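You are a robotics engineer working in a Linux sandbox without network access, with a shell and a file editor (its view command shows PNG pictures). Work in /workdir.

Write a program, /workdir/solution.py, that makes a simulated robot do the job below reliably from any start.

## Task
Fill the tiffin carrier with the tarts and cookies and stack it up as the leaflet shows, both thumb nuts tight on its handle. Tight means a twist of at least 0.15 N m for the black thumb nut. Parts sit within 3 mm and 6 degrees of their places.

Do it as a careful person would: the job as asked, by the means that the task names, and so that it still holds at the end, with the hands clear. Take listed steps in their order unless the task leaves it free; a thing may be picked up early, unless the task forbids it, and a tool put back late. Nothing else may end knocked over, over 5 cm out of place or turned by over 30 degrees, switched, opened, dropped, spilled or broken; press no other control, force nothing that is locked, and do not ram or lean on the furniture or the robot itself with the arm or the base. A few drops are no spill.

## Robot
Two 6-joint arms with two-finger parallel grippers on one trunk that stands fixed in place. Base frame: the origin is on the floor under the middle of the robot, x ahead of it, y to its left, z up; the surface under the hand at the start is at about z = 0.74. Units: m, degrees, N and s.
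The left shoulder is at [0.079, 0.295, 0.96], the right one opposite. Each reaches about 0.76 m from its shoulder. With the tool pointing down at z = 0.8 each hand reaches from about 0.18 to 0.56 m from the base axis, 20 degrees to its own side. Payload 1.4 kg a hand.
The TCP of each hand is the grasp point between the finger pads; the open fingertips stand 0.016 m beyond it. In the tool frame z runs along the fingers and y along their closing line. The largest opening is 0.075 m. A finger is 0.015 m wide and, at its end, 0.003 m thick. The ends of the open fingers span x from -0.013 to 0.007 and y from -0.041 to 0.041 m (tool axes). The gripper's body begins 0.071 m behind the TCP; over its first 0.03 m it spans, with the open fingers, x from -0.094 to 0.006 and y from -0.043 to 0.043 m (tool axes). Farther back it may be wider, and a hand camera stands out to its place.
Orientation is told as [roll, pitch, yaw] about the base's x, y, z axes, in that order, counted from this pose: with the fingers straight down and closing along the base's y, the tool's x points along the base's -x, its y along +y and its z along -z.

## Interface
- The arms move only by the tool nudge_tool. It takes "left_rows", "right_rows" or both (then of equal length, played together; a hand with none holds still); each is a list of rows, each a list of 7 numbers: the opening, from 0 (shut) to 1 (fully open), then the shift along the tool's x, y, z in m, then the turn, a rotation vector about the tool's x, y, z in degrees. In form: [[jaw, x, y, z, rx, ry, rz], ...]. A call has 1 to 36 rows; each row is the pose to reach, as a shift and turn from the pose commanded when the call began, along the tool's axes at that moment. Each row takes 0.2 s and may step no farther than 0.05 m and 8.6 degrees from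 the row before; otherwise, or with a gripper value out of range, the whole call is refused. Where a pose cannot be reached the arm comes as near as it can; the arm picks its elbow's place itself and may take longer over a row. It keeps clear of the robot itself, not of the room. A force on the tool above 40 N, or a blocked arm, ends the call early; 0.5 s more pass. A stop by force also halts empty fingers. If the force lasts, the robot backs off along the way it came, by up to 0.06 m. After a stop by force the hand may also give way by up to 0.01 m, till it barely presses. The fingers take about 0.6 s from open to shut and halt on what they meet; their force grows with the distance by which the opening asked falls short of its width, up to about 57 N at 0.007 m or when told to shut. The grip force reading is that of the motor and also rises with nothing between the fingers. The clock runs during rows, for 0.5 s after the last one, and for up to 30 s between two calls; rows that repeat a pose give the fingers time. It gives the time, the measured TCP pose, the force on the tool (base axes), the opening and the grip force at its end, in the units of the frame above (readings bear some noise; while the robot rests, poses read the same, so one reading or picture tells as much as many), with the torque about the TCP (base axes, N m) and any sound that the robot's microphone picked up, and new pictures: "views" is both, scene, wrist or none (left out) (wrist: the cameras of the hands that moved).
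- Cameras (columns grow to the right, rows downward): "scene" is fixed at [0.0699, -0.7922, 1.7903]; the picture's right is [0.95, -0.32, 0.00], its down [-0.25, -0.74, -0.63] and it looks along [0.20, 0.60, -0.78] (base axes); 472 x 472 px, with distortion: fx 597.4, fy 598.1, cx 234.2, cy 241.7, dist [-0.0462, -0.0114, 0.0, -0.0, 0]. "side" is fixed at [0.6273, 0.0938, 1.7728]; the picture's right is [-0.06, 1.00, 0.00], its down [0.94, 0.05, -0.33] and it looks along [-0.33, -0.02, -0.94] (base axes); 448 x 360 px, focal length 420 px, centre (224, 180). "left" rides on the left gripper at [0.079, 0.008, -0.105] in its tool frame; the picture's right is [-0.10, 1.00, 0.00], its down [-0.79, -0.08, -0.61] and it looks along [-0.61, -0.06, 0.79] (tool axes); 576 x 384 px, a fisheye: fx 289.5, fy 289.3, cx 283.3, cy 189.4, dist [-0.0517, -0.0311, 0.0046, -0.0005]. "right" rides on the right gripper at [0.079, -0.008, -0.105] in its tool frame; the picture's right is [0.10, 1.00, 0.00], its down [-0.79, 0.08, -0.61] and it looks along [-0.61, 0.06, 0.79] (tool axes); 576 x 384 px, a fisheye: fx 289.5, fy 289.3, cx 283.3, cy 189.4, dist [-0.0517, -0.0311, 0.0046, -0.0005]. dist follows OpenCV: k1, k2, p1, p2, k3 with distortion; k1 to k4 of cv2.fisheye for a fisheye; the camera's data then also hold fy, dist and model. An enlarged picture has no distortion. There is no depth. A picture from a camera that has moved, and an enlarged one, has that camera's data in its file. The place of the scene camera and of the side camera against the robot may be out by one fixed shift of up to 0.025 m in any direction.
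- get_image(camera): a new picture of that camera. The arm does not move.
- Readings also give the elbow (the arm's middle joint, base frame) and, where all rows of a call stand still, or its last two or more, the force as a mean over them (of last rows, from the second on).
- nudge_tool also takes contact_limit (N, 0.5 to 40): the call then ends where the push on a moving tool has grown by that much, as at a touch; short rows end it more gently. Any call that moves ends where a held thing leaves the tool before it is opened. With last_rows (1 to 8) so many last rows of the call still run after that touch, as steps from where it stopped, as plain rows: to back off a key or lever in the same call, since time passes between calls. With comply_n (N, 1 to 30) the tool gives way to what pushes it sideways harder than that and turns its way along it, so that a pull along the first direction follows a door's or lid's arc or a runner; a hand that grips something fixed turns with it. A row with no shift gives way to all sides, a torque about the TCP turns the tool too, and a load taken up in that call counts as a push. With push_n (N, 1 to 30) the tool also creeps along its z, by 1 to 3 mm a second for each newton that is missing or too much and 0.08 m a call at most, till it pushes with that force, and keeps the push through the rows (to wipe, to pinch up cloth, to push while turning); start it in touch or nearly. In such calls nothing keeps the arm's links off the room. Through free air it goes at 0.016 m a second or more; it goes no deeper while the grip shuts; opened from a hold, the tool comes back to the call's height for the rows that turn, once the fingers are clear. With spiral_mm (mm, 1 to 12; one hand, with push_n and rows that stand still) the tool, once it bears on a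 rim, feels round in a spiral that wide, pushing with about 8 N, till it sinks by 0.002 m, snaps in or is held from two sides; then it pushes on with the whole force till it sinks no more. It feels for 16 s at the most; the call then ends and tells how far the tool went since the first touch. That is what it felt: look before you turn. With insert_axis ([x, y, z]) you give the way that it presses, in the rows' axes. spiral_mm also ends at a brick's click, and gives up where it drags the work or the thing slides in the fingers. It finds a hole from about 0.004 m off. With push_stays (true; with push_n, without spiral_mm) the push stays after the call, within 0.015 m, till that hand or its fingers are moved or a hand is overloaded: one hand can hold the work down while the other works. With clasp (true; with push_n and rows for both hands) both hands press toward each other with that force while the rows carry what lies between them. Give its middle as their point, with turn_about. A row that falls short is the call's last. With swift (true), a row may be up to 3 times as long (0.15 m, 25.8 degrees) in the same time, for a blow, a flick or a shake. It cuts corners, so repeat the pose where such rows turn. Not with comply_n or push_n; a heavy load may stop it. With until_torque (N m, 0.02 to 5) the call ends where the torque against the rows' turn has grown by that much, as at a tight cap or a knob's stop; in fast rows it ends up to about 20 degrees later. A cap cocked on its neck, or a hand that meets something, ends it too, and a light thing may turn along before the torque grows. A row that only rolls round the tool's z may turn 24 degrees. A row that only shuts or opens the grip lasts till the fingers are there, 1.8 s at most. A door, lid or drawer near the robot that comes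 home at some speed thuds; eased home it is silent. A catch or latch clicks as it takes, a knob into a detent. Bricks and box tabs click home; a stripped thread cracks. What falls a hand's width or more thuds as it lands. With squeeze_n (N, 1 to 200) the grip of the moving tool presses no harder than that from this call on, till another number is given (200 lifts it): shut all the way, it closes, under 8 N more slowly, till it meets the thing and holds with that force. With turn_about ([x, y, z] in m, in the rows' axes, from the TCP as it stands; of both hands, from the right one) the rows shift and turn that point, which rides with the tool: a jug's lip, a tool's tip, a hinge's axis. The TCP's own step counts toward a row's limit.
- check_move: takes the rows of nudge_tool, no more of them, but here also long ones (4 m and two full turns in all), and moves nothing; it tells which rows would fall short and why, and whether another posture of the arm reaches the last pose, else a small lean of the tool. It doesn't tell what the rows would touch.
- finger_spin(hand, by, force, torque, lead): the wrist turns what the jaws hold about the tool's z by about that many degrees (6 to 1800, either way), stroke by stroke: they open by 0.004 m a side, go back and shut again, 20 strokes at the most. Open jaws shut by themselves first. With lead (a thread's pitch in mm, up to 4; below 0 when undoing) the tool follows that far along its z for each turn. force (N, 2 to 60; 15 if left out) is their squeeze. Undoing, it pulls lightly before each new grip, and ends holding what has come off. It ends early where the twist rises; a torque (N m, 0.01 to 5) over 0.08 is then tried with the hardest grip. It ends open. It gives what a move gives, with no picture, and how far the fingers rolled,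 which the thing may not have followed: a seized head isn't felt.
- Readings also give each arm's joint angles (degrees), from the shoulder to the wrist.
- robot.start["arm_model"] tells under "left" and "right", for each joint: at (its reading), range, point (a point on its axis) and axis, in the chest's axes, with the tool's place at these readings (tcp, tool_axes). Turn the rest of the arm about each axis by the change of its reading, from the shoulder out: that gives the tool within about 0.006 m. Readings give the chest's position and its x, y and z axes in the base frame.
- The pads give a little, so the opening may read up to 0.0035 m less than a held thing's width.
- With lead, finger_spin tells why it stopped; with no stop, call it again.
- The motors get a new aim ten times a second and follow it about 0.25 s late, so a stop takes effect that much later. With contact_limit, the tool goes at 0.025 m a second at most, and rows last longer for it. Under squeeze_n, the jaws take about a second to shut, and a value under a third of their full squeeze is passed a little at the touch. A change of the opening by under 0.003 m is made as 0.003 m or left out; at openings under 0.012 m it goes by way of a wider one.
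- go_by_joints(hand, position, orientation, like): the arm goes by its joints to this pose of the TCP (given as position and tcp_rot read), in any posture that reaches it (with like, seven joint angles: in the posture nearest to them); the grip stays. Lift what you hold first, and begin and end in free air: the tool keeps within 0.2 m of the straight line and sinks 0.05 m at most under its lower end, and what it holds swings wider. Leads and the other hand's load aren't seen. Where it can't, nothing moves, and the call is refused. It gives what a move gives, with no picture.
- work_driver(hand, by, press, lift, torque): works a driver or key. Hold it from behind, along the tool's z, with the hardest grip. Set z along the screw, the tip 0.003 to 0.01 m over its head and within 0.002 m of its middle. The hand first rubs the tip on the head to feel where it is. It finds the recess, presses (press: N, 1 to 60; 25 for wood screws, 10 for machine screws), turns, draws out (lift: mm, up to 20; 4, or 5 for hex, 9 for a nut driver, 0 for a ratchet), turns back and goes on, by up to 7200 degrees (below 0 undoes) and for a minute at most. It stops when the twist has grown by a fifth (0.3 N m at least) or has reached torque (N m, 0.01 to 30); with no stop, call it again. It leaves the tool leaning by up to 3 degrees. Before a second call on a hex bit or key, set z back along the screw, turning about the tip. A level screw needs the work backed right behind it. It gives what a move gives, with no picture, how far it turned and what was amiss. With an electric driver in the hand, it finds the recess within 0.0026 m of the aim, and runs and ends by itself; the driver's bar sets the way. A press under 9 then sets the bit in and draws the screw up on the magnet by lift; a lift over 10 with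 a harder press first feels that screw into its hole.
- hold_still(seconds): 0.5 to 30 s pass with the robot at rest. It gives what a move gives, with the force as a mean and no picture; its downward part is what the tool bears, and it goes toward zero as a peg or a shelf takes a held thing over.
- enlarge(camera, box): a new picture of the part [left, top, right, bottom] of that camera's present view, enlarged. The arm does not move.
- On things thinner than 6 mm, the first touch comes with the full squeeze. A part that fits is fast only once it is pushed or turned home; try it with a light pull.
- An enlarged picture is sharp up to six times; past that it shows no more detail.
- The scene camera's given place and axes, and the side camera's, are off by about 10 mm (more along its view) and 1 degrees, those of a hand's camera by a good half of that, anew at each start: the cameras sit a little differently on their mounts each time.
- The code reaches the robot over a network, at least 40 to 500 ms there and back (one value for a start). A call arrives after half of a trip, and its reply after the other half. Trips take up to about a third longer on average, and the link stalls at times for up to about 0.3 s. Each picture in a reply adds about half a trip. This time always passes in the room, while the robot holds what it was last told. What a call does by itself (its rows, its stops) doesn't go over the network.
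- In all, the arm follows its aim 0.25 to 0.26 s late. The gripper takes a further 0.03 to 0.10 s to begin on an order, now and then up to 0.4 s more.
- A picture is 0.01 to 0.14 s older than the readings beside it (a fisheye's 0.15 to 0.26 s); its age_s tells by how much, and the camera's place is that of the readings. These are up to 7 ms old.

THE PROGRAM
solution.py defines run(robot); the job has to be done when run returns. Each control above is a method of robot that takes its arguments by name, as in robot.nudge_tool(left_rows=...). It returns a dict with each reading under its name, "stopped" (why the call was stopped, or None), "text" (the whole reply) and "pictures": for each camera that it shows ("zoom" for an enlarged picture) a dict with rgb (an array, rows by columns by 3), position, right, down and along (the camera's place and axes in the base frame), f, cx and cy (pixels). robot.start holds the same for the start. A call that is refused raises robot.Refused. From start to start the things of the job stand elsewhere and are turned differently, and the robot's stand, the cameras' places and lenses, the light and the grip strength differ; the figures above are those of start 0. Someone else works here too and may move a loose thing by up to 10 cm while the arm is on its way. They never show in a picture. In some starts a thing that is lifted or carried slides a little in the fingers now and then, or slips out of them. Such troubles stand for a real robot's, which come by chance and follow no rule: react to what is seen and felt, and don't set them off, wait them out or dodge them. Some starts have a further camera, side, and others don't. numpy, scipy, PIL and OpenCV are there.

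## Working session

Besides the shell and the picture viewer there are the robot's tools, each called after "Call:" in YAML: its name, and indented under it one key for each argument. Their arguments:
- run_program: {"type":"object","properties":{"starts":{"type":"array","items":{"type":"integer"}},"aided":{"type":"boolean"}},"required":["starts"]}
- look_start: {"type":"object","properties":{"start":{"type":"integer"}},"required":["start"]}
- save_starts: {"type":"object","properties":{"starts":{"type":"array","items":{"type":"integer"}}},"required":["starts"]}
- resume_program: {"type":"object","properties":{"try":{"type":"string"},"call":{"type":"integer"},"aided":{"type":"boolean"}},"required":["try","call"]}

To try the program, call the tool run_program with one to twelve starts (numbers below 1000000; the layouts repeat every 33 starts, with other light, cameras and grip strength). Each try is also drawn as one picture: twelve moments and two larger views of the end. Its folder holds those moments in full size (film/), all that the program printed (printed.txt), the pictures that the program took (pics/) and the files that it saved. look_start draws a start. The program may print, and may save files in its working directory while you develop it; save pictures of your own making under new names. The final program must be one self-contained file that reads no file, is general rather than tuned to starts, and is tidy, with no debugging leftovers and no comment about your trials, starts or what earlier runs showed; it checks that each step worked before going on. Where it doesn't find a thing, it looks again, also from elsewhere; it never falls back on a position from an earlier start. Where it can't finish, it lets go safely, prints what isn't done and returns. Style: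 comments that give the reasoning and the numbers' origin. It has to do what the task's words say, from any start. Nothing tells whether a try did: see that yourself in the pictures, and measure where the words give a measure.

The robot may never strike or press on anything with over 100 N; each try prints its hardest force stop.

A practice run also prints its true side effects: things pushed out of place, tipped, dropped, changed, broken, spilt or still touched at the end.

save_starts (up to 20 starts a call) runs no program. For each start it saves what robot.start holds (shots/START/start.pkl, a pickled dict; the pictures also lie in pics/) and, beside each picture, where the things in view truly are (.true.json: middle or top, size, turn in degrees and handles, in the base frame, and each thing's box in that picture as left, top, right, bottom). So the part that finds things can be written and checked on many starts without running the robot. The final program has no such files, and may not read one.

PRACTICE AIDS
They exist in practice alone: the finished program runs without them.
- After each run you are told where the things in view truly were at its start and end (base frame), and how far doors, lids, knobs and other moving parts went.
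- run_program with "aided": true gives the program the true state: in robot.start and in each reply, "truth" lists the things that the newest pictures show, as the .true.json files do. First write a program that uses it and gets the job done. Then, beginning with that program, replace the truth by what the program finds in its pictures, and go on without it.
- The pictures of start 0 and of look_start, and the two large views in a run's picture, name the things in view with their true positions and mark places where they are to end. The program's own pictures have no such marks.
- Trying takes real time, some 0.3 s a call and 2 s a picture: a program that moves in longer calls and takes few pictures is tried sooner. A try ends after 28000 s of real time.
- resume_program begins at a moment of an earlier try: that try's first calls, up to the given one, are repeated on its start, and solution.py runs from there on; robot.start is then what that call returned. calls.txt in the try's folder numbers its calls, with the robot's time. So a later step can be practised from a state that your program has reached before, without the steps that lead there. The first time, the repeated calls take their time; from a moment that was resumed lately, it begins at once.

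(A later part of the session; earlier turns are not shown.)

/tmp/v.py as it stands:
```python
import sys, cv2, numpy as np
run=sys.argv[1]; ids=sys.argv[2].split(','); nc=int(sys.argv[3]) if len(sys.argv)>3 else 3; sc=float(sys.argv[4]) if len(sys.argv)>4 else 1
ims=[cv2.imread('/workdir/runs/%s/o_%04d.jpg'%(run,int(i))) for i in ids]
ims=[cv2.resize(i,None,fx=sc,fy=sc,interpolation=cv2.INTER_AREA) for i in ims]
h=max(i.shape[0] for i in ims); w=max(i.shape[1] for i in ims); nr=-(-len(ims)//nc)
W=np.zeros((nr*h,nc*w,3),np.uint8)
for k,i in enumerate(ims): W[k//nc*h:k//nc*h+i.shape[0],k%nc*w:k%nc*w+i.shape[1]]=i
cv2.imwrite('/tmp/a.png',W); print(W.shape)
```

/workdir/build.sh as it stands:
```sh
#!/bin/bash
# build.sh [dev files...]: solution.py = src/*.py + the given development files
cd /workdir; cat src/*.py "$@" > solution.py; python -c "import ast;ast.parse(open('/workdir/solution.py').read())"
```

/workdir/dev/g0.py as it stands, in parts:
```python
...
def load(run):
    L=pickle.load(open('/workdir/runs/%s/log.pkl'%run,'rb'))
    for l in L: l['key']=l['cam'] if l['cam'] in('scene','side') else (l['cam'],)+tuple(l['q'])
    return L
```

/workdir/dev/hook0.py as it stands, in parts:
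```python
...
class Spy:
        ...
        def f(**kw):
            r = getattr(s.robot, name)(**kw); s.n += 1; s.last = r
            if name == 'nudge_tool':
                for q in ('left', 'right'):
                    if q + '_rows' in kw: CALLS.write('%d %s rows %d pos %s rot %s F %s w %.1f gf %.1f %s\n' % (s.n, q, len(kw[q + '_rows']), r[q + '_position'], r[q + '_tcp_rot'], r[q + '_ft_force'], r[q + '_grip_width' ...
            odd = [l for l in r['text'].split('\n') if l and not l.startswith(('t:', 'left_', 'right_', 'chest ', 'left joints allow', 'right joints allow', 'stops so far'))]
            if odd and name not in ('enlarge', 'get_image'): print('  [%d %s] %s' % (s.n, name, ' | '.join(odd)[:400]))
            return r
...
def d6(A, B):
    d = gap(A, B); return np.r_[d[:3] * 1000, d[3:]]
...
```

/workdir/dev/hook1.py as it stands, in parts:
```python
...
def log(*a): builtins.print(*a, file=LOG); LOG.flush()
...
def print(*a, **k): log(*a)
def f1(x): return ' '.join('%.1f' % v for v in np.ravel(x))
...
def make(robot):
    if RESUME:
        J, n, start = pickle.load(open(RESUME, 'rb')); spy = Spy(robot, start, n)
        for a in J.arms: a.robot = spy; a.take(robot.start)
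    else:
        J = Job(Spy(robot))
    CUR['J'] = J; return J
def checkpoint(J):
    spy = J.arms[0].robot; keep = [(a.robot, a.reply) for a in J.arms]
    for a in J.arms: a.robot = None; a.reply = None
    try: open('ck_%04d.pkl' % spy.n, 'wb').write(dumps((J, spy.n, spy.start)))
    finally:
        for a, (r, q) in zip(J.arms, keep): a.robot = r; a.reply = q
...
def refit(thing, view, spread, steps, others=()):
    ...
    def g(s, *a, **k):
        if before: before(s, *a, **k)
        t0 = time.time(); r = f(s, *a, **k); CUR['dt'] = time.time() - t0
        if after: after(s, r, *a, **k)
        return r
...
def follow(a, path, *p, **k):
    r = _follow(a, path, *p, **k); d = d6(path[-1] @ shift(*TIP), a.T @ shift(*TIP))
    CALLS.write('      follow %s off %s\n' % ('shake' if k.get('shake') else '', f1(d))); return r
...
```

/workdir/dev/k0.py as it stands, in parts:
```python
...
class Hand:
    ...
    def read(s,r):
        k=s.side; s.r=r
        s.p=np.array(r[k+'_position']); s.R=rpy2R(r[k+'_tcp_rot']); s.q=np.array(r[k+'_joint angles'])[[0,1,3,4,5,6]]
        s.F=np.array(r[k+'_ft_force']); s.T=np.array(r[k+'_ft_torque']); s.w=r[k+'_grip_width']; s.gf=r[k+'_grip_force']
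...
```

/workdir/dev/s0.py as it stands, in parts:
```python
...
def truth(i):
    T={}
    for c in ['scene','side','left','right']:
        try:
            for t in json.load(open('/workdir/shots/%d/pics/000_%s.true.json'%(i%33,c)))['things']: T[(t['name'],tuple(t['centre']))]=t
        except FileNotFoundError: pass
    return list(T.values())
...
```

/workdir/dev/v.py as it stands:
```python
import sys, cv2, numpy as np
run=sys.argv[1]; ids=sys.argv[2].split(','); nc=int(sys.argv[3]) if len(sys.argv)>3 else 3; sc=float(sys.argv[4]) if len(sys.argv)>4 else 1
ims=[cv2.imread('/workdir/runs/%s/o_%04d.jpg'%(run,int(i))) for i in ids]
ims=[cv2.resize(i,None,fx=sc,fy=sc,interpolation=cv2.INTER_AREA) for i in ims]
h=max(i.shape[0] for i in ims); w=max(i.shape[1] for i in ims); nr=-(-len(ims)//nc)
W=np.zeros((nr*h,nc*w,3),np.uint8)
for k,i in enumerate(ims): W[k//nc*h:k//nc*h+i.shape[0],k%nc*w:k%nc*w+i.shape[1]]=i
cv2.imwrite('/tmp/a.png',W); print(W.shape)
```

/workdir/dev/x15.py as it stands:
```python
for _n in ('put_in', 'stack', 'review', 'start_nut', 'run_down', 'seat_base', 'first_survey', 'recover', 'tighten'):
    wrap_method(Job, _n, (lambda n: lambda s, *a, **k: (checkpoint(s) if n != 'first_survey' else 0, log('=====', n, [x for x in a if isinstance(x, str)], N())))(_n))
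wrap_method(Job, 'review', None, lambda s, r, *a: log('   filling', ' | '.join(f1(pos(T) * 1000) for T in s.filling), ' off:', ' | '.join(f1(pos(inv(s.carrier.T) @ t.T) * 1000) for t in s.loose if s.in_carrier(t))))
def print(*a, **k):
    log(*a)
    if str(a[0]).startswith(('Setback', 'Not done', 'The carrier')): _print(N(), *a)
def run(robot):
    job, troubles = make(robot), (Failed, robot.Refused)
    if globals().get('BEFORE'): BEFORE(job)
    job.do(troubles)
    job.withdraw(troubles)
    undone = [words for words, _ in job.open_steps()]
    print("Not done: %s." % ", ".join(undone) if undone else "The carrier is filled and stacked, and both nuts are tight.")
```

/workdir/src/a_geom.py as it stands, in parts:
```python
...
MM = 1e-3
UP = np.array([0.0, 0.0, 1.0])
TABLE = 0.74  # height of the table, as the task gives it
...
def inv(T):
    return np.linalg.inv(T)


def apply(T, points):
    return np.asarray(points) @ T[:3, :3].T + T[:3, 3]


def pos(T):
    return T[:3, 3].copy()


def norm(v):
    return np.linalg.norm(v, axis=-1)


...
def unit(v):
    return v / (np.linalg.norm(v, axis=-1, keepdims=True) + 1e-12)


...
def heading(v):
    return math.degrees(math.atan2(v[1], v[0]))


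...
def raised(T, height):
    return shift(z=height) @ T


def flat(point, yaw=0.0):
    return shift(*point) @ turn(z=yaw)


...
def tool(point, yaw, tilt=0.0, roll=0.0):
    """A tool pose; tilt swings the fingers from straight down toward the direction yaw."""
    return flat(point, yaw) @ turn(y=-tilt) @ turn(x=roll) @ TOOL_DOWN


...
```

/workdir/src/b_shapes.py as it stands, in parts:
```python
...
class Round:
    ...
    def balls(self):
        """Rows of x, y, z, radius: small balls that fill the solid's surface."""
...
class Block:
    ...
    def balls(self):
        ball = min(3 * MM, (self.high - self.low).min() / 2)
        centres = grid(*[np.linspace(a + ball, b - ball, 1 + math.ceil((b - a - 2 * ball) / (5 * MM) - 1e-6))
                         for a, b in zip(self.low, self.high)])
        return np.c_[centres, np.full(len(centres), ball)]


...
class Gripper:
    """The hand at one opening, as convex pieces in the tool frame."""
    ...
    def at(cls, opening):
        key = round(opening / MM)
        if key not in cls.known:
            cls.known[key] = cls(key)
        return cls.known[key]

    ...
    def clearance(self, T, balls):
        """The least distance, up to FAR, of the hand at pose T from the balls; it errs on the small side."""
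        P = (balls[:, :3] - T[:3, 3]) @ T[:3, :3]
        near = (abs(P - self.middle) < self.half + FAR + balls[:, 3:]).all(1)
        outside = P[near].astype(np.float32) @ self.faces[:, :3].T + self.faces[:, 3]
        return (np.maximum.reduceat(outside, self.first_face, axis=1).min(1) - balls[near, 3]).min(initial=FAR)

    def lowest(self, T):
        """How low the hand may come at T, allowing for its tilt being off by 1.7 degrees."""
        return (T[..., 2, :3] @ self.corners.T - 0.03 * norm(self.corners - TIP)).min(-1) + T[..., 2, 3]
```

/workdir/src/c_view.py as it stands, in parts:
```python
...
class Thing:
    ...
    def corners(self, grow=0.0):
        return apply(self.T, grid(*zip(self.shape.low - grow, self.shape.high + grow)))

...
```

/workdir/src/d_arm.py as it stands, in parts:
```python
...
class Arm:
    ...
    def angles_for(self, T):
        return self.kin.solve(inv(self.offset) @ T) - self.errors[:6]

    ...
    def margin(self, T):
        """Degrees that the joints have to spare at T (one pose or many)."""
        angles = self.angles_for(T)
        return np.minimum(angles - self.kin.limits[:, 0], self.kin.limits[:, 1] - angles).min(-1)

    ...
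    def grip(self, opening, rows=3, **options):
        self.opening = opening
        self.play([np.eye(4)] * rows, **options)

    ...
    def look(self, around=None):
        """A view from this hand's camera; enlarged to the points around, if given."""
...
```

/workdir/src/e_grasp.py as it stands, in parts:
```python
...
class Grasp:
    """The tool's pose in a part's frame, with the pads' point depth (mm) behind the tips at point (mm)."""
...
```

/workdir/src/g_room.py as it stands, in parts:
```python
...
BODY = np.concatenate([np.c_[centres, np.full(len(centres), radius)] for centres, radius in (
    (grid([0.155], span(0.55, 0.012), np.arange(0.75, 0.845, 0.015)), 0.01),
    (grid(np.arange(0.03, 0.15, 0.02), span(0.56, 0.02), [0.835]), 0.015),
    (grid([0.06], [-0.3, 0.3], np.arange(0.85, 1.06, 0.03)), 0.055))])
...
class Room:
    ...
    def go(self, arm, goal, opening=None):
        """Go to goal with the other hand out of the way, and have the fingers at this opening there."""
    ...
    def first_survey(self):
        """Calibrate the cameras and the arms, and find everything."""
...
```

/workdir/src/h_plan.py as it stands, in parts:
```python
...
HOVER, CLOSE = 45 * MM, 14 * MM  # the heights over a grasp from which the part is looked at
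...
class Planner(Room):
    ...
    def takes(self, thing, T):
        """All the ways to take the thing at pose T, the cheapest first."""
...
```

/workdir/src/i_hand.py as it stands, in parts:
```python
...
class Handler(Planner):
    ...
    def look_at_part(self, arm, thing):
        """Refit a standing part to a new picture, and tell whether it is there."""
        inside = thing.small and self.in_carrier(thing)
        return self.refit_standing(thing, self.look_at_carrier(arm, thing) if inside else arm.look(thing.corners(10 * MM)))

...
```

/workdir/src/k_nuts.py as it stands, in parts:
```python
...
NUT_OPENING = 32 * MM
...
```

```bash
cd /workdir && awk '/===== start_nut/{f=1} f' runs/035_start1/log.txt | grep -vE "fit |misses|in hand" | cut -c1-220 | head -30; echo; grep -vE "fit |misses|in hand|vs truth" runs/035_start17/log.txt | cut -c1-420 | head -40
```

```text
===== start_nut [] 663
 663 pick nut at 258.0 126.0 740.0 lean 0 left cost 0.7 yaw -60 tilt 10 -> 420.3 166.5 854.3 lean 1 yaw -6 tilt 10
   665 examine nut doubt 0.02 -> nut lean 1 score 0.66 lead 0.18 d -0.0 -6.1 1.1 (0.3s)
 665 pick nut at 257.9 119.7 741.1 lean 1 left cost 0.6 yaw -60 tilt 11 -> 406.4 35.3 856.0 lean 1 yaw -51 tilt 11
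   672 grip 0.0 -> 22.7 F 28.2
   688 grip 30.7 -> 31.0 F 0.1
      nut right 117.75 carrier 413.4 98.5 744.9 -0.1 0.6 83.8
===== start_nut [] 690
Setback with putting on the nuts: no hand can bring the nut to its place.
===== recover [] 690
 stock 414.0 102.0 85.0 nut 172.0 114.0 740.0 0.05
      nut left 118.00 carrier 412.1 100.8 743.2 0.2 0.2 83.5
      nut right 117.15 carrier 413.2 98.8 744.8 0.0 0.8 83.8
===== start_nut [] 726
 726 pick nut at 172.0 114.0 740.0 lean 0 left cost 18.9 yaw 0 tilt 0 -> 420.5 165.9 854.9 lean 1 yaw -6 tilt -0
   728 examine nut doubt 0.05 -> nut lean 0 score -0.05 lead 0.01 d 7.3 -14.1 8.4 (0.4s)
   731 examine nut doubt 0.05 -> nut lean 14 score 0.55 lead 0.17 d -5.0 -7.6 -3.4 (0.4s)
Setback with putting on the nuts: no hand can bring the nut to its place.
===== recover [] 731
 stock 413.2 102.8 82.5 nut 172.0 114.0 740.0 0.03; cashew 560.0 556.0 740.0 0.76
      nut left 118.00 carrier 410.2 100.7 743.0 0.4 0.3 84.0
      nut right 115.26 carrier 413.4 97.0 745.2 -0.6 0.6 83.2
===== start_nut [] 767
 767 pick nut at 172.0 114.0 740.0 lean 0 left cost 19.0 yaw 0 tilt 0 -> 420.3 163.7 855.6 lean 1 yaw -7 tilt 1
   769 examine nut doubt 0.03 -> nut lean 155 score -0.05 lead 0.00 d 10.0 4.3 0.1 (0.4s)
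   772 examine nut doubt 0.03 -> nut lean 5 score 0.64 lead 0.25 d -3.3 -7.4 0.0 (0.3s)
Setback with putting on the nuts: no hand can bring the nut to its place.
===== recover [] 772
 stock 415.4 101.0 85.0 nut 170.0 112.0 740.0 0.06
      nut left 118.00 carrier 409.8 100.7 743.3 0.4 0.3 84.0

===== first_survey [] 0
 stock 539.3 -47.3 88.6 yellow 406.9 111.2 740.0 0.00; green 428.0 251.5 740.0 0.00; pink 743.4 177.3 740.0 0.00; lid 573.7 101.5 740.0 0.00; handle 428.7 -37.9 740.0 0.00; nut 711.1 -36.1 740.0 0.01; chocolate 470.8 -397.6 740.0 0.03; nut 351.7 -19.4 740.0 0.01; pineapple 706.9 -90.4 740.0 0.05; pineapple 362.0 -85.0 740.0 0.04; pineapple 292.4 -365.9 740.0 0.05; cashew 700.6 -186.7 740.0 0.06; chocolate 311.5 -106.
===== seat_base [] 30
===== stack ['green'] 30
 30 pick green at 428.0 251.5 740.0 lean 0 left cost 4.9 yaw -82 tilt 40 -> 539.3 -47.3 748.0 lean 0 yaw -1 tilt 40
   37 grip 0.0 -> 2.0 F 59.7
   56 grip 11.0 -> 11.0 F 0.0
===== put_in ['pineapple'] 58
 58 pick pineapple at 362.0 -85.0 740.0 lean 0 right cost 5.2 yaw 19 tilt 30 -> 558.8 -25.3 755.6 lean 0 yaw 49 tilt 30
   62 examine pineapple doubt 0.04 -> pineapple lean 0 score 0.58 lead 0.20 d 1.3 2.9 0.4 (0.5s)
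 62 pick pineapple at 363.2 -82.0 740.4 lean 0 right cost 4.9 yaw 19 tilt 30 -> 558.8 -25.3 755.6 lean 0 yaw 49 tilt 30
   69 grip 0.0 -> 28.0 F 1.3
   88 grip 35.4 -> 35.2 F 0.1
===== put_in ['pineapple'] 90
Setback with the four pineapple pastries: no hand can bring the pineapple to its place.
===== recover [] 90
 stock 540.0 -48.0 87.5 yellow 406.0 110.0 740.0 0.00; pink 740.0 180.0 740.0 0.00; lid 574.0 102.0 740.0 0.00; handle 428.0 -38.0 740.0 0.00; nut 710.0 -36.0 740.0 0.01; chocolate 472.0 -400.0 740.0 0.07; nut 352.0 -20.0 740.0 0.03; cashew 366.0 -138.0 740.0 0.06; pineapple 708.0 -90.0 740.0 0.01; pineapple 294.0 -368.0 740.0 0.10; chocolate 310.0 -106.0 740.0 0.05; chocolate 418.0 -340.0 748.0 0.05; cashew 702.0 -1
===== review [] 121
   124 examine pineapple doubt 0.00 -> chocolate lean 158 score 0.01 lead 0.02 d -8.7 8.7 -7.5 (0.5s)
   125 examine pineapple doubt 0.00 -> chocolate lean 84 score 0.02 lead 0.01 d 13.8 5.9 -5.9 (0.5s)
   126 examine pineapple doubt 0.00 -> pineapple lean 3 score 0.69 lead 0.24 d -3.5 -2.4 -2.5 (0.5s)
   127 examine pineapple doubt 0.00 -> chocolate lean 85 score 0.06 lead 0.02 d 13.6 -6.0 -4.4 (0.5s)
   filling   off: 19.9 -18.8 12.0
===== put_in ['pineapple'] 127
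 127 pick pineapple at 558.3 -24.1 754.9 lean 0 right cost 14.4 yaw 49 tilt 30 -> 561.8 -21.8 754.8 lean 0 yaw 48 tilt 30
   139 grip 0.0 -> 26.4 F 1.7
   152 grip 35.4 -> 35.4 F 0.1
===== put_in ['pineapple'] 154
Setback with the four pineapple pastries: no hand can bring the pineapple to its place.
===== recover [] 154
 stock 540.0 -48.0 90.0 yellow 406.0 110.0 740.0 0.00; pink 742.0 180.0 740.0 0.00; lid 574.0 102.0 740.0 0.00; handle 428.0 -38.0 740.0 0.00; nut 712.0 -36.0 740.0 0.02; nut 352.0 -20.0 740.0 0.03; chocolate 468.0 -400.0 740.0 0.04; pineapple 710.0 -90.0 740.0 0.06; cashew 310.0 -162.0 740.0 0.06; cashew 702.0 -186.0 740.0 0.06; pineapple 292.0 -370.0 740.0 0.09; cashew 370.0 -140.0 740.0 0.05; chocolate 308.0 -106.
===== review [] 184
   187 examine pineapple doubt 0.00 -> chocolate lean 157 score -0.00 lead 0.02 d -9.0 10.1 -0.2 (0.6s)
   188 examine pineapple doubt 0.00 -> chocolate lean 84 score -0.03 lead 0.01 d 13.9 6.0 -7.0 (0.5s)
   189 examine pineapple doubt 0.00 -> pineapple lean 2 score 0.70 lead 0.26 d -0.1 0.8 -2.1 (0.6s)
   190 examine pineapple doubt 0.00 -> chocolate lean 85 score 0.05 lead 0.04 d 13.5 -5.8 -3.8 (0.5s)
   filling 23.1 -22.0 12.0  off: 
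===== put_in ['pineapple'] 190
Setback with the four pineapple pastries: no hand can bring the pineapple to its place.
===== recover [] 190
```

```bash
cd /workdir && cat >> dev/s0.py <<'E'
import types
_mod = types.ModuleType('sol'); sys.modules['sol'] = _mod
for _k, _c in list(globals().items()):
    if isinstance(_c, type): setattr(_mod, _k, _c)
def ck(run, n): return pickle.load(open('/workdir/runs/%s/ck_%04d.pkl' % (run, n), 'rb'))[0]
def yt(T): return 'yaw %.0f tilt %.0f' % (heading(np.cross(T[:3, 1], UP)), math.degrees(math.atan2(T[:3, 2] @ unit(np.cross(T[:3, 1], UP)), -T[2, 2])))
E
cat > /tmp/t.py <<'E'
exec(open('/workdir/dev/s0.py').read())
J=ck('035_start17',90)
for t in J.loose:
    tk=J.takes(t,t.T); print(t.name,pos(t.T)*1000,'%.2f'%t.doubt,[ '%.3f'%norm(pos(t.T)[:2]-a.kin.waist[:2]) for a in J.arms],len(tk),[(m.arm.side,round(m.cost,1),yt(m.start@m.grasp.T)) for m in tk[:2]])
print([a.errors for a in J.arms])
a=J.arms[1]; print(a.kin.limits, a.kin.links, a.kin.shoulder, a.kin.wrist)
for tilt in (40,47,50,55,60):
  for r in np.arange(.76,.5,-.002):
    T=flat([.06+r,-.3,.74])@Grasp((0,0,13.4),0,tilt,5.5,29.4,12).T
    if a.margin(T)>0: print(tilt,r,Gripper.at(.041).lowest(T)-TABLE, a.angles_for(T)); break
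far=[]
for i in range(33):
    for t in truth(i):
        d=min(norm(np.array(t['centre'][:2])-[.06,s*.3]) for s in (-1,1)); far.append((round(d,3),i,t['name'][:12],t['centre'][:2]))
far.sort(reverse=True); print(far[:25]); print(sorted([(f[3][0],f[3][1],f[1],f[2]) for f in far])[:14])
E
OMP_NUM_THREADS=1 python /tmp/t.py; python dev/v.py 035_start1 728,731,769,772 4 0.7
```

```text
yellow [406.91 111.18 740.02] 0.00 ['0.395', '0.538'] 32 [('right', np.float64(0.5), 'yaw 90 tilt 20'), ('left', np.float64(0.5), 'yaw -0 tilt 20')]
pink [743.37 177.34 740.  ] 0.00 ['0.694', '0.834'] 0 []
lid [573.71 101.51 739.98] 0.00 ['0.551', '0.652'] 36 [('left', np.float64(0.4), 'yaw -15 tilt 20'), ('left', np.float64(0.4), 'yaw -30 tilt 20')]
handle [428.73 -37.87 740.01] 0.00 ['0.500', '0.452'] 22 [('right', np.float64(0.5), 'yaw -2 tilt 10'), ('right', np.float64(0.5), 'yaw -2 tilt 20')]
nut [711.07 -36.14 740.  ] 0.01 ['0.733', '0.702'] 0 []
chocolate [ 470.8  -397.61  740.  ] 0.03 ['0.810', '0.422'] 30 [('right', np.float64(0.4), 'yaw -15 tilt 20'), ('right', np.float64(0.4), 'yaw -15 tilt 30')]
nut [351.73 -19.41 740.  ] 0.01 ['0.433', '0.405'] 24 [('left', np.float64(0.4), 'yaw -45 tilt 20'), ('right', np.float64(0.4), 'yaw 45 tilt 20')]
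pineapple [706.95 -90.41 740.  ] 0.05 ['0.756', '0.680'] 0 []
pineapple [ 292.42 -365.85  740.  ] 0.05 ['0.705', '0.242'] 30 [('right', np.float64(0.4), 'yaw -15 tilt 10'), ('right', np.float64(0.5), 'yaw -15 tilt 0')]
cashew [ 700.64 -186.68  740.  ] 0.06 ['0.805', '0.651'] 4 [('right', np.float64(0.6), 'yaw 15 tilt 47'), ('right', np.float64(1.1), 'yaw 24 tilt 47')]
chocolate [ 311.45 -106.91  740.  ] 0.04 ['0.478', '0.317'] 60 [('left', np.float64(0.4), 'yaw -60 tilt 20'), ('right', np.float64(0.4), 'yaw 45 tilt 20')]
chocolate [ 421.39 -338.52  748.  ] 0.06 ['0.734', '0.363'] 34 [('right', np.float64(0.5), 'yaw -15 tilt 0'), ('right', np.float64(0.6), 'yaw 0 tilt -10')]
cashew [ 312.4  -163.37  740.  ] 0.05 ['0.528', '0.287'] 57 [('left', np.float64(0.4), 'yaw -60 tilt 20'), ('right', np.float64(0.4), 'yaw 30 tilt 20')]
cashew [ 369.45 -138.21  740.  ] 0.04 ['0.537', '0.349'] 56 [('left', np.float64(0.4), 'yaw -60 tilt 20'), ('left', np.float64(0.4), 'yaw -60 tilt 30')]
pineapple [ 567.3  -360.05  740.  ] 0.06 ['0.833', '0.511'] 25 [('right', np.float64(1.4), 'yaw -90 tilt 30'), ('right', np.float64(1.5), 'yaw 90 tilt 0')]
chocolate [ 544.94 -177.24  748.  ] 0.13 ['0.680', '0.500'] 34 [('right', np.float64(0.6), 'yaw 0 tilt 10'), ('right', np.float64(1.0), 'yaw -75 tilt 0')]
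cashew [ 483.54 -158.8   740.  ] 0.14 ['0.624', '0.446'] 30 [('right', np.float64(4.2), 'yaw 90 tilt 40'), ('right', np.float64(4.2), 'yaw 90 tilt 30')]
nut [ 800. -316.  740.] 0.66 ['0.963', '0.740'] 0 []
[array([ 0.33,  0.42,  0.39, -2.09, -0.  , -0.42,  0.  , -0.  ,  0.  ]), array([-0.14, -0.17, -0.35, -1.89,  0.91,  1.59, -0.  ,  0.  ,  0.  ])]
[[-148.  173.]
 [ -88.  118.]
 [  28.  175.]
 [ -88.   88.]
 [   2.  178.]
 [-118.  118.]] (0.26400621183451795, 0.252291908828486, 0.074049289449843) (0.020010496052065625+0.96j) [-0.04  0.   -0.17]
40 0.6499999999999999 0.004378356474541989 [-0.2  81.46 28.74 32.2  88.88 -1.84]
47 0.6759999999999999 0.0043344272046736965 [-0.19 83.31 28.89 23.2  88.85 -1.81]
50 0.6859999999999999 0.004353705107855377 [-0.19 83.99 29.4  19.   88.84 -1.8 ]
55 0.702 -0.004343355285049255 [-0.19 85.84 29.07 12.49 88.83 -1.77]
60 0.716 -0.01884007989902703 [-0.19 87.78 28.85  5.76 88.81 -1.75]
[(np.float64(0.706), 27, 'cashew cooki', [0.705, 0.014]), (np.float64(0.688), 17, 'pink tiffin ', [0.737, 0.18]), (np.float64(0.682), 8, 'baked pineap', [0.681, -0.017]), (np.float64(0.679), 17, 'baked pineap', [0.705, -0.087]), (np.float64(0.675), 10, 'baked pineap', [0.679, 0.03]), (np.float64(0.672), 3, 'baked pineap', [0.732, -0.275]), (np.float64(0.671), 3, 'pink tiffin ', [0.73, 0.326]), (np.float64(0.667), 4, 'baked pineap', [0.666, 0.021]), (np.float64(0.663), 12, 'baked pineap', [0.666, -0.03]), (np.float64(0.655), 12, 'chocolate ta', [0.678, -0.084]), (np.float64(0.655), 9, 'baked pineap', [0.679, -0.085]), (np.float64(0.653), 27, 'chocolate ta', [0.695, 0.149]), (np.float64(0.649), 17, 'cashew cooki', [0.699, -0.184]), (np.float64(0.648), 2, 'chocolate ta', [0.69, -0.148]), (np.float64(0.645), 2, 'cashew cooki', [0.657, -0.057]), (np.float64(0.642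), 27, 'cashew cooki', [0.632, 0.009]), (np.float64(0.642), 23, 'chocolate ta', [0.668, -0.095]), (np.float64(0.641), 10, 'cashew cooki', [0.683, -0.148]), (np.float64(0.64), 3, 'cashew cooki', [0.691, -0.192]), (np.float64(0.639), 8, 'chocolate ta', [0.629, 0.01]), (np.float64(0.639), 5, 'cashew cooki', [0.637, 0.026]), (np.float64(0.637), 23, 'baked pineap', [0.628, -0.012]), (np.float64(0.631), 13, 'chocolate ta', [0.617, -0.003]), (np.float64(0.629), 23, 'baked pineap', [0.674, -0.164]), (np.float64(0.627), 30, 'baked pineap', [0.645, -0.073])]
[(0.185, -0.059, 32, 'chocolate ta'), (0.194, -0.18, 32, 'cashew cooki'), (0.194, -0.092, 29, 'baked pineap'), (0.199, -0.236, 22, 'chocolate ta'), (0.199, -0.117, 1, 'chocolate ta'), (0.202, -0.282, 11, 'cashew cooki'), (0.203, -0.3, 19, 'baked pineap'), (0.203, -0.04, 20, 'cashew cooki'), (0.205, -0.133, 31, 'baked pineap'), (0.206, -0.223, 19, 'chocolate ta'), (0.206, -0.007, 31, 'chocolate ta'), (0.208, -0.151, 14, 'chocolate ta'), (0.21, 0.032, 16, 'cashew cooki'), (0.211, -0.272, 25, 'cashew cooki')]
(403, 1612, 3)
```

View /tmp/a.png

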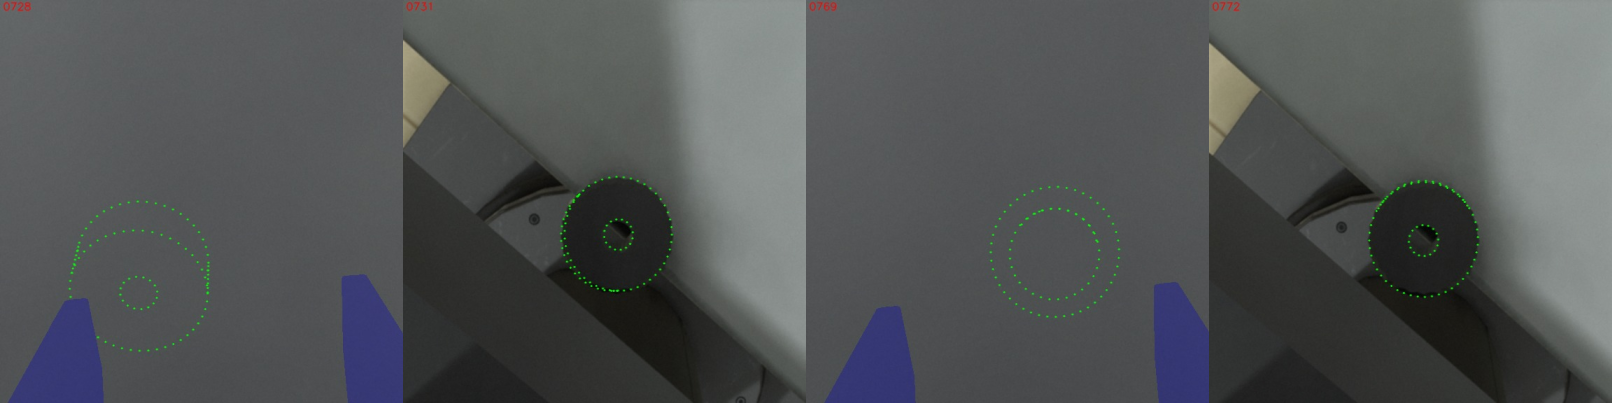

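```bash
cd /workdir && grep stock runs/035_start1/log.txt | head -3 | grep -oE "nut [0-9. -]+"; python - <<'E'
import cv2,numpy as np
a=cv2.imread('/workdir/shots/1/pics/000_side.png'); b=cv2.imread('/workdir/shots/1/pics/000_scene.png'); c=cv2.imread('/workdir/shots/17/pics/000_side.png'); d=cv2.imread('/workdir/shots/27/pics/000_scene.png')
ims=[x for x in (a,b,c,d) if x is not None]; print([x.shape for x in ims])
ims=[cv2.resize(x,None,fx=720/x.shape[0],fy=720/x.shape[0],interpolation=cv2.INTER_CUBIC) for x in ims[:2]]
cv2.imwrite('/tmp/a.png',np.hstack(ims))
E
```

```text
nut 257.5 125.1 740.0 0.00
nut 169.8 111.8 740.0 0.05
nut 258.0 126.0 740.0 0.02
nut 170.0 112.0 740.0 0.06
nut 172.0 114.0 740.0 0.05
[(360, 448, 3), (472, 472, 3), (360, 448, 3), (472, 472, 3)]
```

View /tmp/a.png

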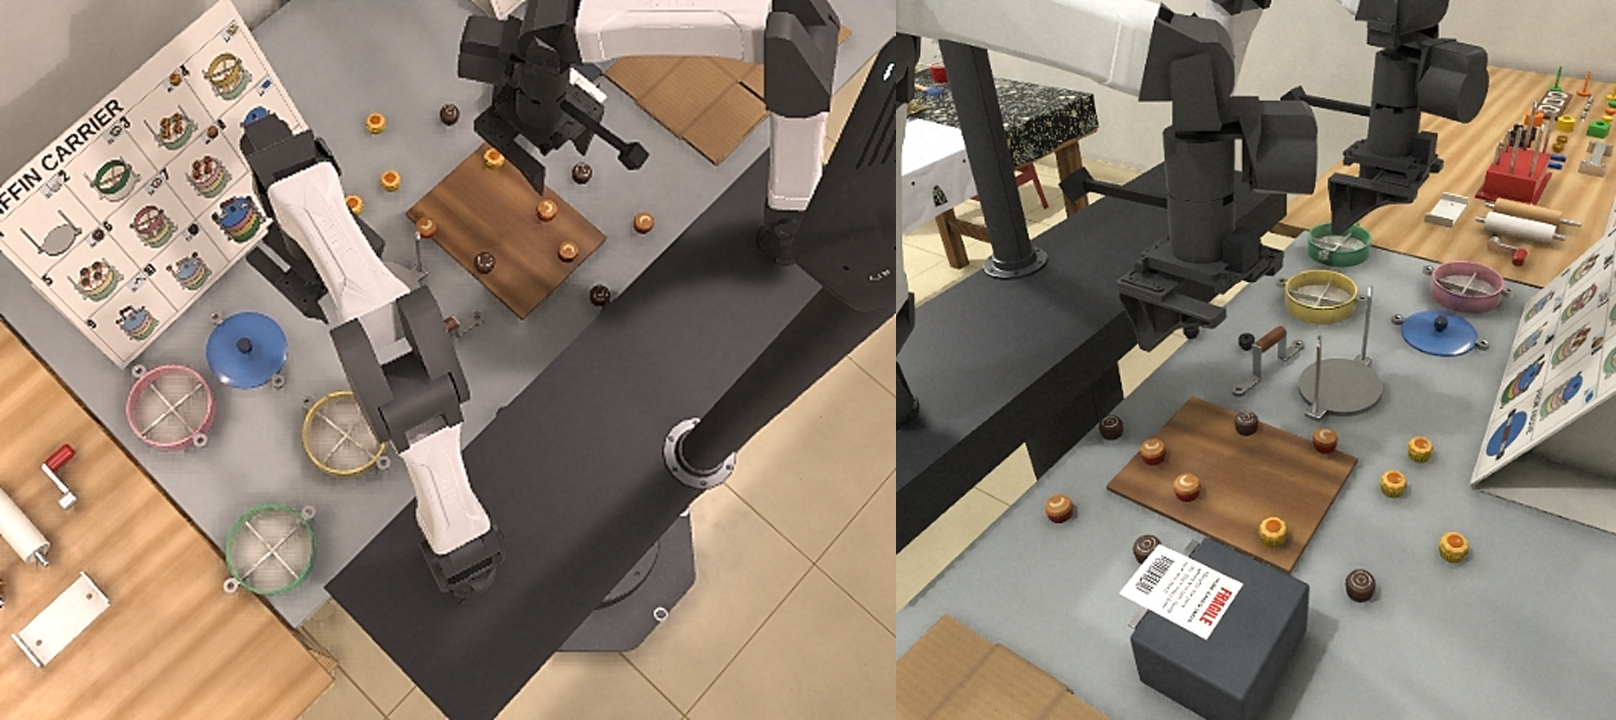

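```bash
cd /workdir && grep -l check_move dev/*.py; grep -h -B6 -A10 check_move $(grep -l check_move dev/x*.py | tail -1) | head -60; grep -rh -m3 -iE "short" runs/0[01]*/printed.txt | head -8 | cut -c1-400
```

```text
dev/x7.py
def run(robot):
    L, R = start0(robot); rb = robot
    def ok(arm, T):
        # go there in read frame by a high way
        hi = T.copy(); hi[2, 3] = max(T[2, 3], .9)
        rows = [[1, *pos(S), *Rotation.from_matrix(S[:3, :3]).as_rotvec(degrees=True)] for S in (inv(arm.read) @ P for P in (T,))]
        r = rb.check_move(**{arm.side + '_rows': np.round(rows, 5).tolist()}); return r
    r = ok(L, tool([.22, .05, .76], 0, 20)); print(r.keys()); print(r['text'][:600])
    r = ok(L, tool([.32, .05, .76], 0, 20)); print(r['text'][:600])
    out = []
    for y in (0., .15, .3, .42):
        for z in (.76, .79, .83, .88):
            for yaw, tilt in ((0, 0), (0, 20), (0, 40), (-90 if y < .3 else 90, 0), (-90 if y < .3 else 90, 30), (-170, 0)):
                if yaw == -170 and y > .1: continue
                a, b = .10, .42; why = None
                for _ in range(6):
                    m = (a + b) / 2; T = tool([m, y, z], yaw, tilt); t = ok(L, T)['text']
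  [161 nudge_tool] left hand out of reach, approached as far as the arm can: row 2 (row 2: the arm would meet the robot's body; short by 0.004 m and 1.0 degrees)
  [162 nudge_tool] left hand out of reach, approached as far as the arm can: row 1 (row 1: the arm would meet the robot's body; short by 0.003 m and 1.0 degrees)
  [163 nudge_tool] left hand out of reach, approached as far as the arm can: row 2 (row 2: the arm would meet the robot's body; short by 0.004 m and 1.0 degrees)
dict_keys(['stopped', 'text', 'left hand would fall short', 'pictures'])
left hand would fall short: row 1 (row 1: the arm would meet the other arm; short by 0.049 m and 4.0 degrees; no clear posture reaches the last pose from here)
```

```bash
cd /workdir && sed -n 16,30p dev/x7.py; grep -l "would fall short" runs/*/printed.txt | xargs tail -30 | cut -c1-200 | tail -40
```

```text
                for _ in range(6):
                    m = (a + b) / 2; T = tool([m, y, z], yaw, tilt); t = ok(L, T)['text']
                    if 'body' in t or 'other arm' in t or 'itself' in t: a = m; why = t
                    else: b = m
                out.append((y, z, yaw, tilt, a, b, why))
    pickle.dump(out, open('body.pkl', 'wb'))
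dict_keys(['stopped', 'text', 'left hand would fall short', 'pictures'])
left hand would fall short: row 1 (row 1: the arm would meet the other arm; short by 0.049 m and 4.0 degrees; no clear posture reaches the last pose from here)
every row is in reach
```

```bash
cd /workdir && cat > dev/x20.py <<'E'
def run(robot):
    global RESUME
    if robot.start['t'] < 1:
        J = make(robot); J.first_survey(); checkpoint(J); return
    RESUME = '/workdir/runs/032_start1/ck_0030.pkl'
    J = make(robot); L, R = J.arms; rb = L.robot
    def st(arm): return '%.1f/%.1f%s' % (arm.width * 1000, arm.reply[arm.side + '_grip_force'], '!' if arm.reply['stopped'] else '')
    # the stand
    J.go(L, tool([.25, .11, .9], 0, 0), NUT_OPENING)
    for yaw, tilt in ((0, 0), (0, -10), (0, -20), (0, -30), (-30, -20), (30, -20), (-60, -20), (-90, 0), (-150, 20), (-180, 20), (-180, 35), (-135, 35)):
        a, b = .13, .23; why = ''
        for _ in range(6):
            m = (a + b) / 2; T = flat([m, .11, TABLE]) @ Grasp((0, 0, 12), yaw, tilt, 6, 0, 0).T; S = inv(L.read) @ T
            t = robot.check_move(left_rows=[[.5, *np.round(pos(S), 5).tolist(), *np.round(Rotation.from_matrix(S[:3, :3]).as_rotvec(degrees=True), 3).tolist()]])['text']; rb.n += 1
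            if 'fall short' in t: a = m; why = t
            else: b = m
        T = flat([b, .11, TABLE]) @ Grasp((0, 0, 12), yaw, tilt, 6, 0, 0).T
        log('BODY', yaw, tilt, '%.4f' % b, 'my clearance %.4f' % Gripper.at(.0375).clearance(T, BODY), 'margin %.1f' % L.margin(T), why[40:130])
    # position grips
    for xy, target, sq, ramp in (((.555, -.18), 26.3, 200, 0), ((.538, -.037), 26.3, 3, 0), ((.23, -.247), 26.3, 200, 1), ((.548, .03), 25.8, 200, 1)):
        t = min(J.loose, key=lambda t: norm(pos(t.T)[:2] - xy)); t.examined = True
        m = [m for m in J.takes(t, t.T) if m.arm.side == 'right'][0]; arm, g = m.arm, m.grasp; t.T = m.start
        J.go(arm, raised(t.T @ g.T, CLOSE), g.opening)
        for k in range(5):
            if not J.look_at_part(arm, t): log('lost'); break
            P = t.T @ g.T; arm.follow([P], pace=.01, shake=True, rest=0); out = []
            if ramp: arm.grip(.032, rows=2, squeeze_n=sq)
            arm.grip(target * MM, rows=3, squeeze_n=sq); out.append(st(arm))
            arm.follow([raised(P, .03)], pace=.01); out.append('up ' + st(arm))
            u = t.at(raised(t.T, .03)); out.append('seen %s' % refit(u, arm.look(u.corners(.01)), [3, 3, 3, 3, 3, 3], None))
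            arm.follow([raised(P, -.003)], pace=.005, shake=True); out.append('press ' + st(arm))
            arm.follow([raised(P, .001)], pace=.005); arm.grip(g.opening); out.append(st(arm))
            arm.follow([raised(P, CLOSE)], pace=.01, rest=0)
            log('RES', target, sq, ramp, t.name, ' '.join(out))
        arm.follow([raised(arm.T, .04)])
    # the camera's height: come down beside a pastry with a flat hand
    t = min(J.loose, key=lambda t: norm(pos(t.T)[:2] - [.625, -.089])); t.examined = True
    for tilt in (56, 62):
        P = flat([.63, -.125, TABLE], 17) @ Grasp((0, 0, 13.4), 0, tilt, 5.5, 0, 0).T
        log('clear', Gripper.at(.041).clearance(P, J.balls()), Gripper.at(.041).lowest(P) - TABLE, R.margin(P))
        J.go(R, raised(P, .05), .041)
        for h in range(36, -6, -3):
            R.follow([raised(P, h * MM)], pace=.004, rest=2, shake=True)
            u = t.at(t.T.copy()); ok = J.look_at_part(R, u)
            log('CAM', tilt, h, 'off', f1(d6(raised(P, h * MM), R.T)), 'F', R.reply['right_ft_force'], 'table seems', ok, '%.1f' % ((u.T[2, 3] - TABLE) * 1000), 'lowest corner %.1f' % ((apply(R.T, Gripper.at(.041).corners)[:, 2].min() - u.T[2, 3]) * 1000))
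            if R.reply['right_ft_force'][2] > 8: break
        R.follow([raised(R.T, .05)])
E
./build.sh dev/hook0.py dev/hook1.py dev/x15.py dev/x20.py
```

```text
(no output)
```

Call:
resume_program:
  try: "032_start1"
  call: 30

```text
start 1: the program ran to its end; ended at 597 s after 323 calls; force stops 0; side effects: tiffin pineapple2 broken; picture: runs/036_start1/film.png
truly, at the start (base frame, m): tiffin carrier base middle [0.414, 0.1, 0.803], turned -95.0 degrees; green tiffin tier middle [0.261, 0.447, 0.755], turned 89.0 degrees; baked pineapple tart middle [0.625, -0.089, 0.751], turned 69.0 degrees; baked pineapple tart middle [0.548, 0.031, 0.751], turned 16.0 degrees; baked pineapple tart middle [0.539, -0.036, 0.751], turned -165.0 degrees; baked pineapple tart middle [0.454, -0.167, 0.759], turned 131.0 degrees; yellow tiffin tier middle [0.304, 0.275, 0.755], turned 6.0 degrees; chocolate tart middle [0.199, -0.117, 0.751], turned 159.0 degrees; chocolate tart middle [0.348, -0.245, 0.751], turned -47.0 degrees; chocolate tart middle [0.347, -0.036, 0.759], turned -97.0 degrees; chocolate tart middle [0.557, -0.178, 0.751], turned 80.0 degrees; pink tiffin tier middle [0.498, 0.415, 0.755], turned -2.0 degrees; cashew cookie middle [0.341, -0.159, 0.759], turned -115.0 degrees; cashew cookie middle [0.445, -0.017, 0.759], turned 178.0 degrees; cashew cookie middle [0.23, -0.247, 0.751], turned -28.0 degrees; cashew cookie middle [0.275, -0.132, 0.759], turned -56.0 degrees
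truly, at the end (base frame, m): tiffin carrier base middle [0.414, 0.1, 0.803], turned -95.0 degrees; green tiffin tier middle [0.261, 0.447, 0.755], turned 89.0 degrees; baked pineapple tart middle [0.621, -0.08, 0.751], turned 69.0 degrees; baked pineapple tart middle [0.551, 0.037, 0.751], turned 15.0 degrees; baked pineapple tart middle [0.534, -0.029, 0.751], turned -166.0 degrees; baked pineapple tart middle [0.46, -0.164, 0.759], turned 128.0 degrees; yellow tiffin tier middle [0.304, 0.275, 0.755], turned 6.0 degrees; chocolate tart middle [0.199, -0.117, 0.751], turned 159.0 degrees; chocolate tart middle [0.348, -0.245, 0.751], turned -47.0 degrees; chocolate tart middle [0.356, -0.034, 0.759], turned -97.0 degrees; chocolate tart middle [0.565, -0.175, 0.751], turned 82.0 degrees; pink tiffin tier middle [0.498, 0.415, 0.755], turned -2.0 degrees; cashew cookie middle [0.352, -0.157, 0.759], turned -114.0 degrees; cashew cookie middle [0.454, -0.014, 0.759], turned 178.0 degrees; cashew cookie middle [0.227, -0.246, 0.751], turned -29.0 degrees; cashew cookie middle [0.285, -0.131, 0.759], turned -55.0 degrees
```

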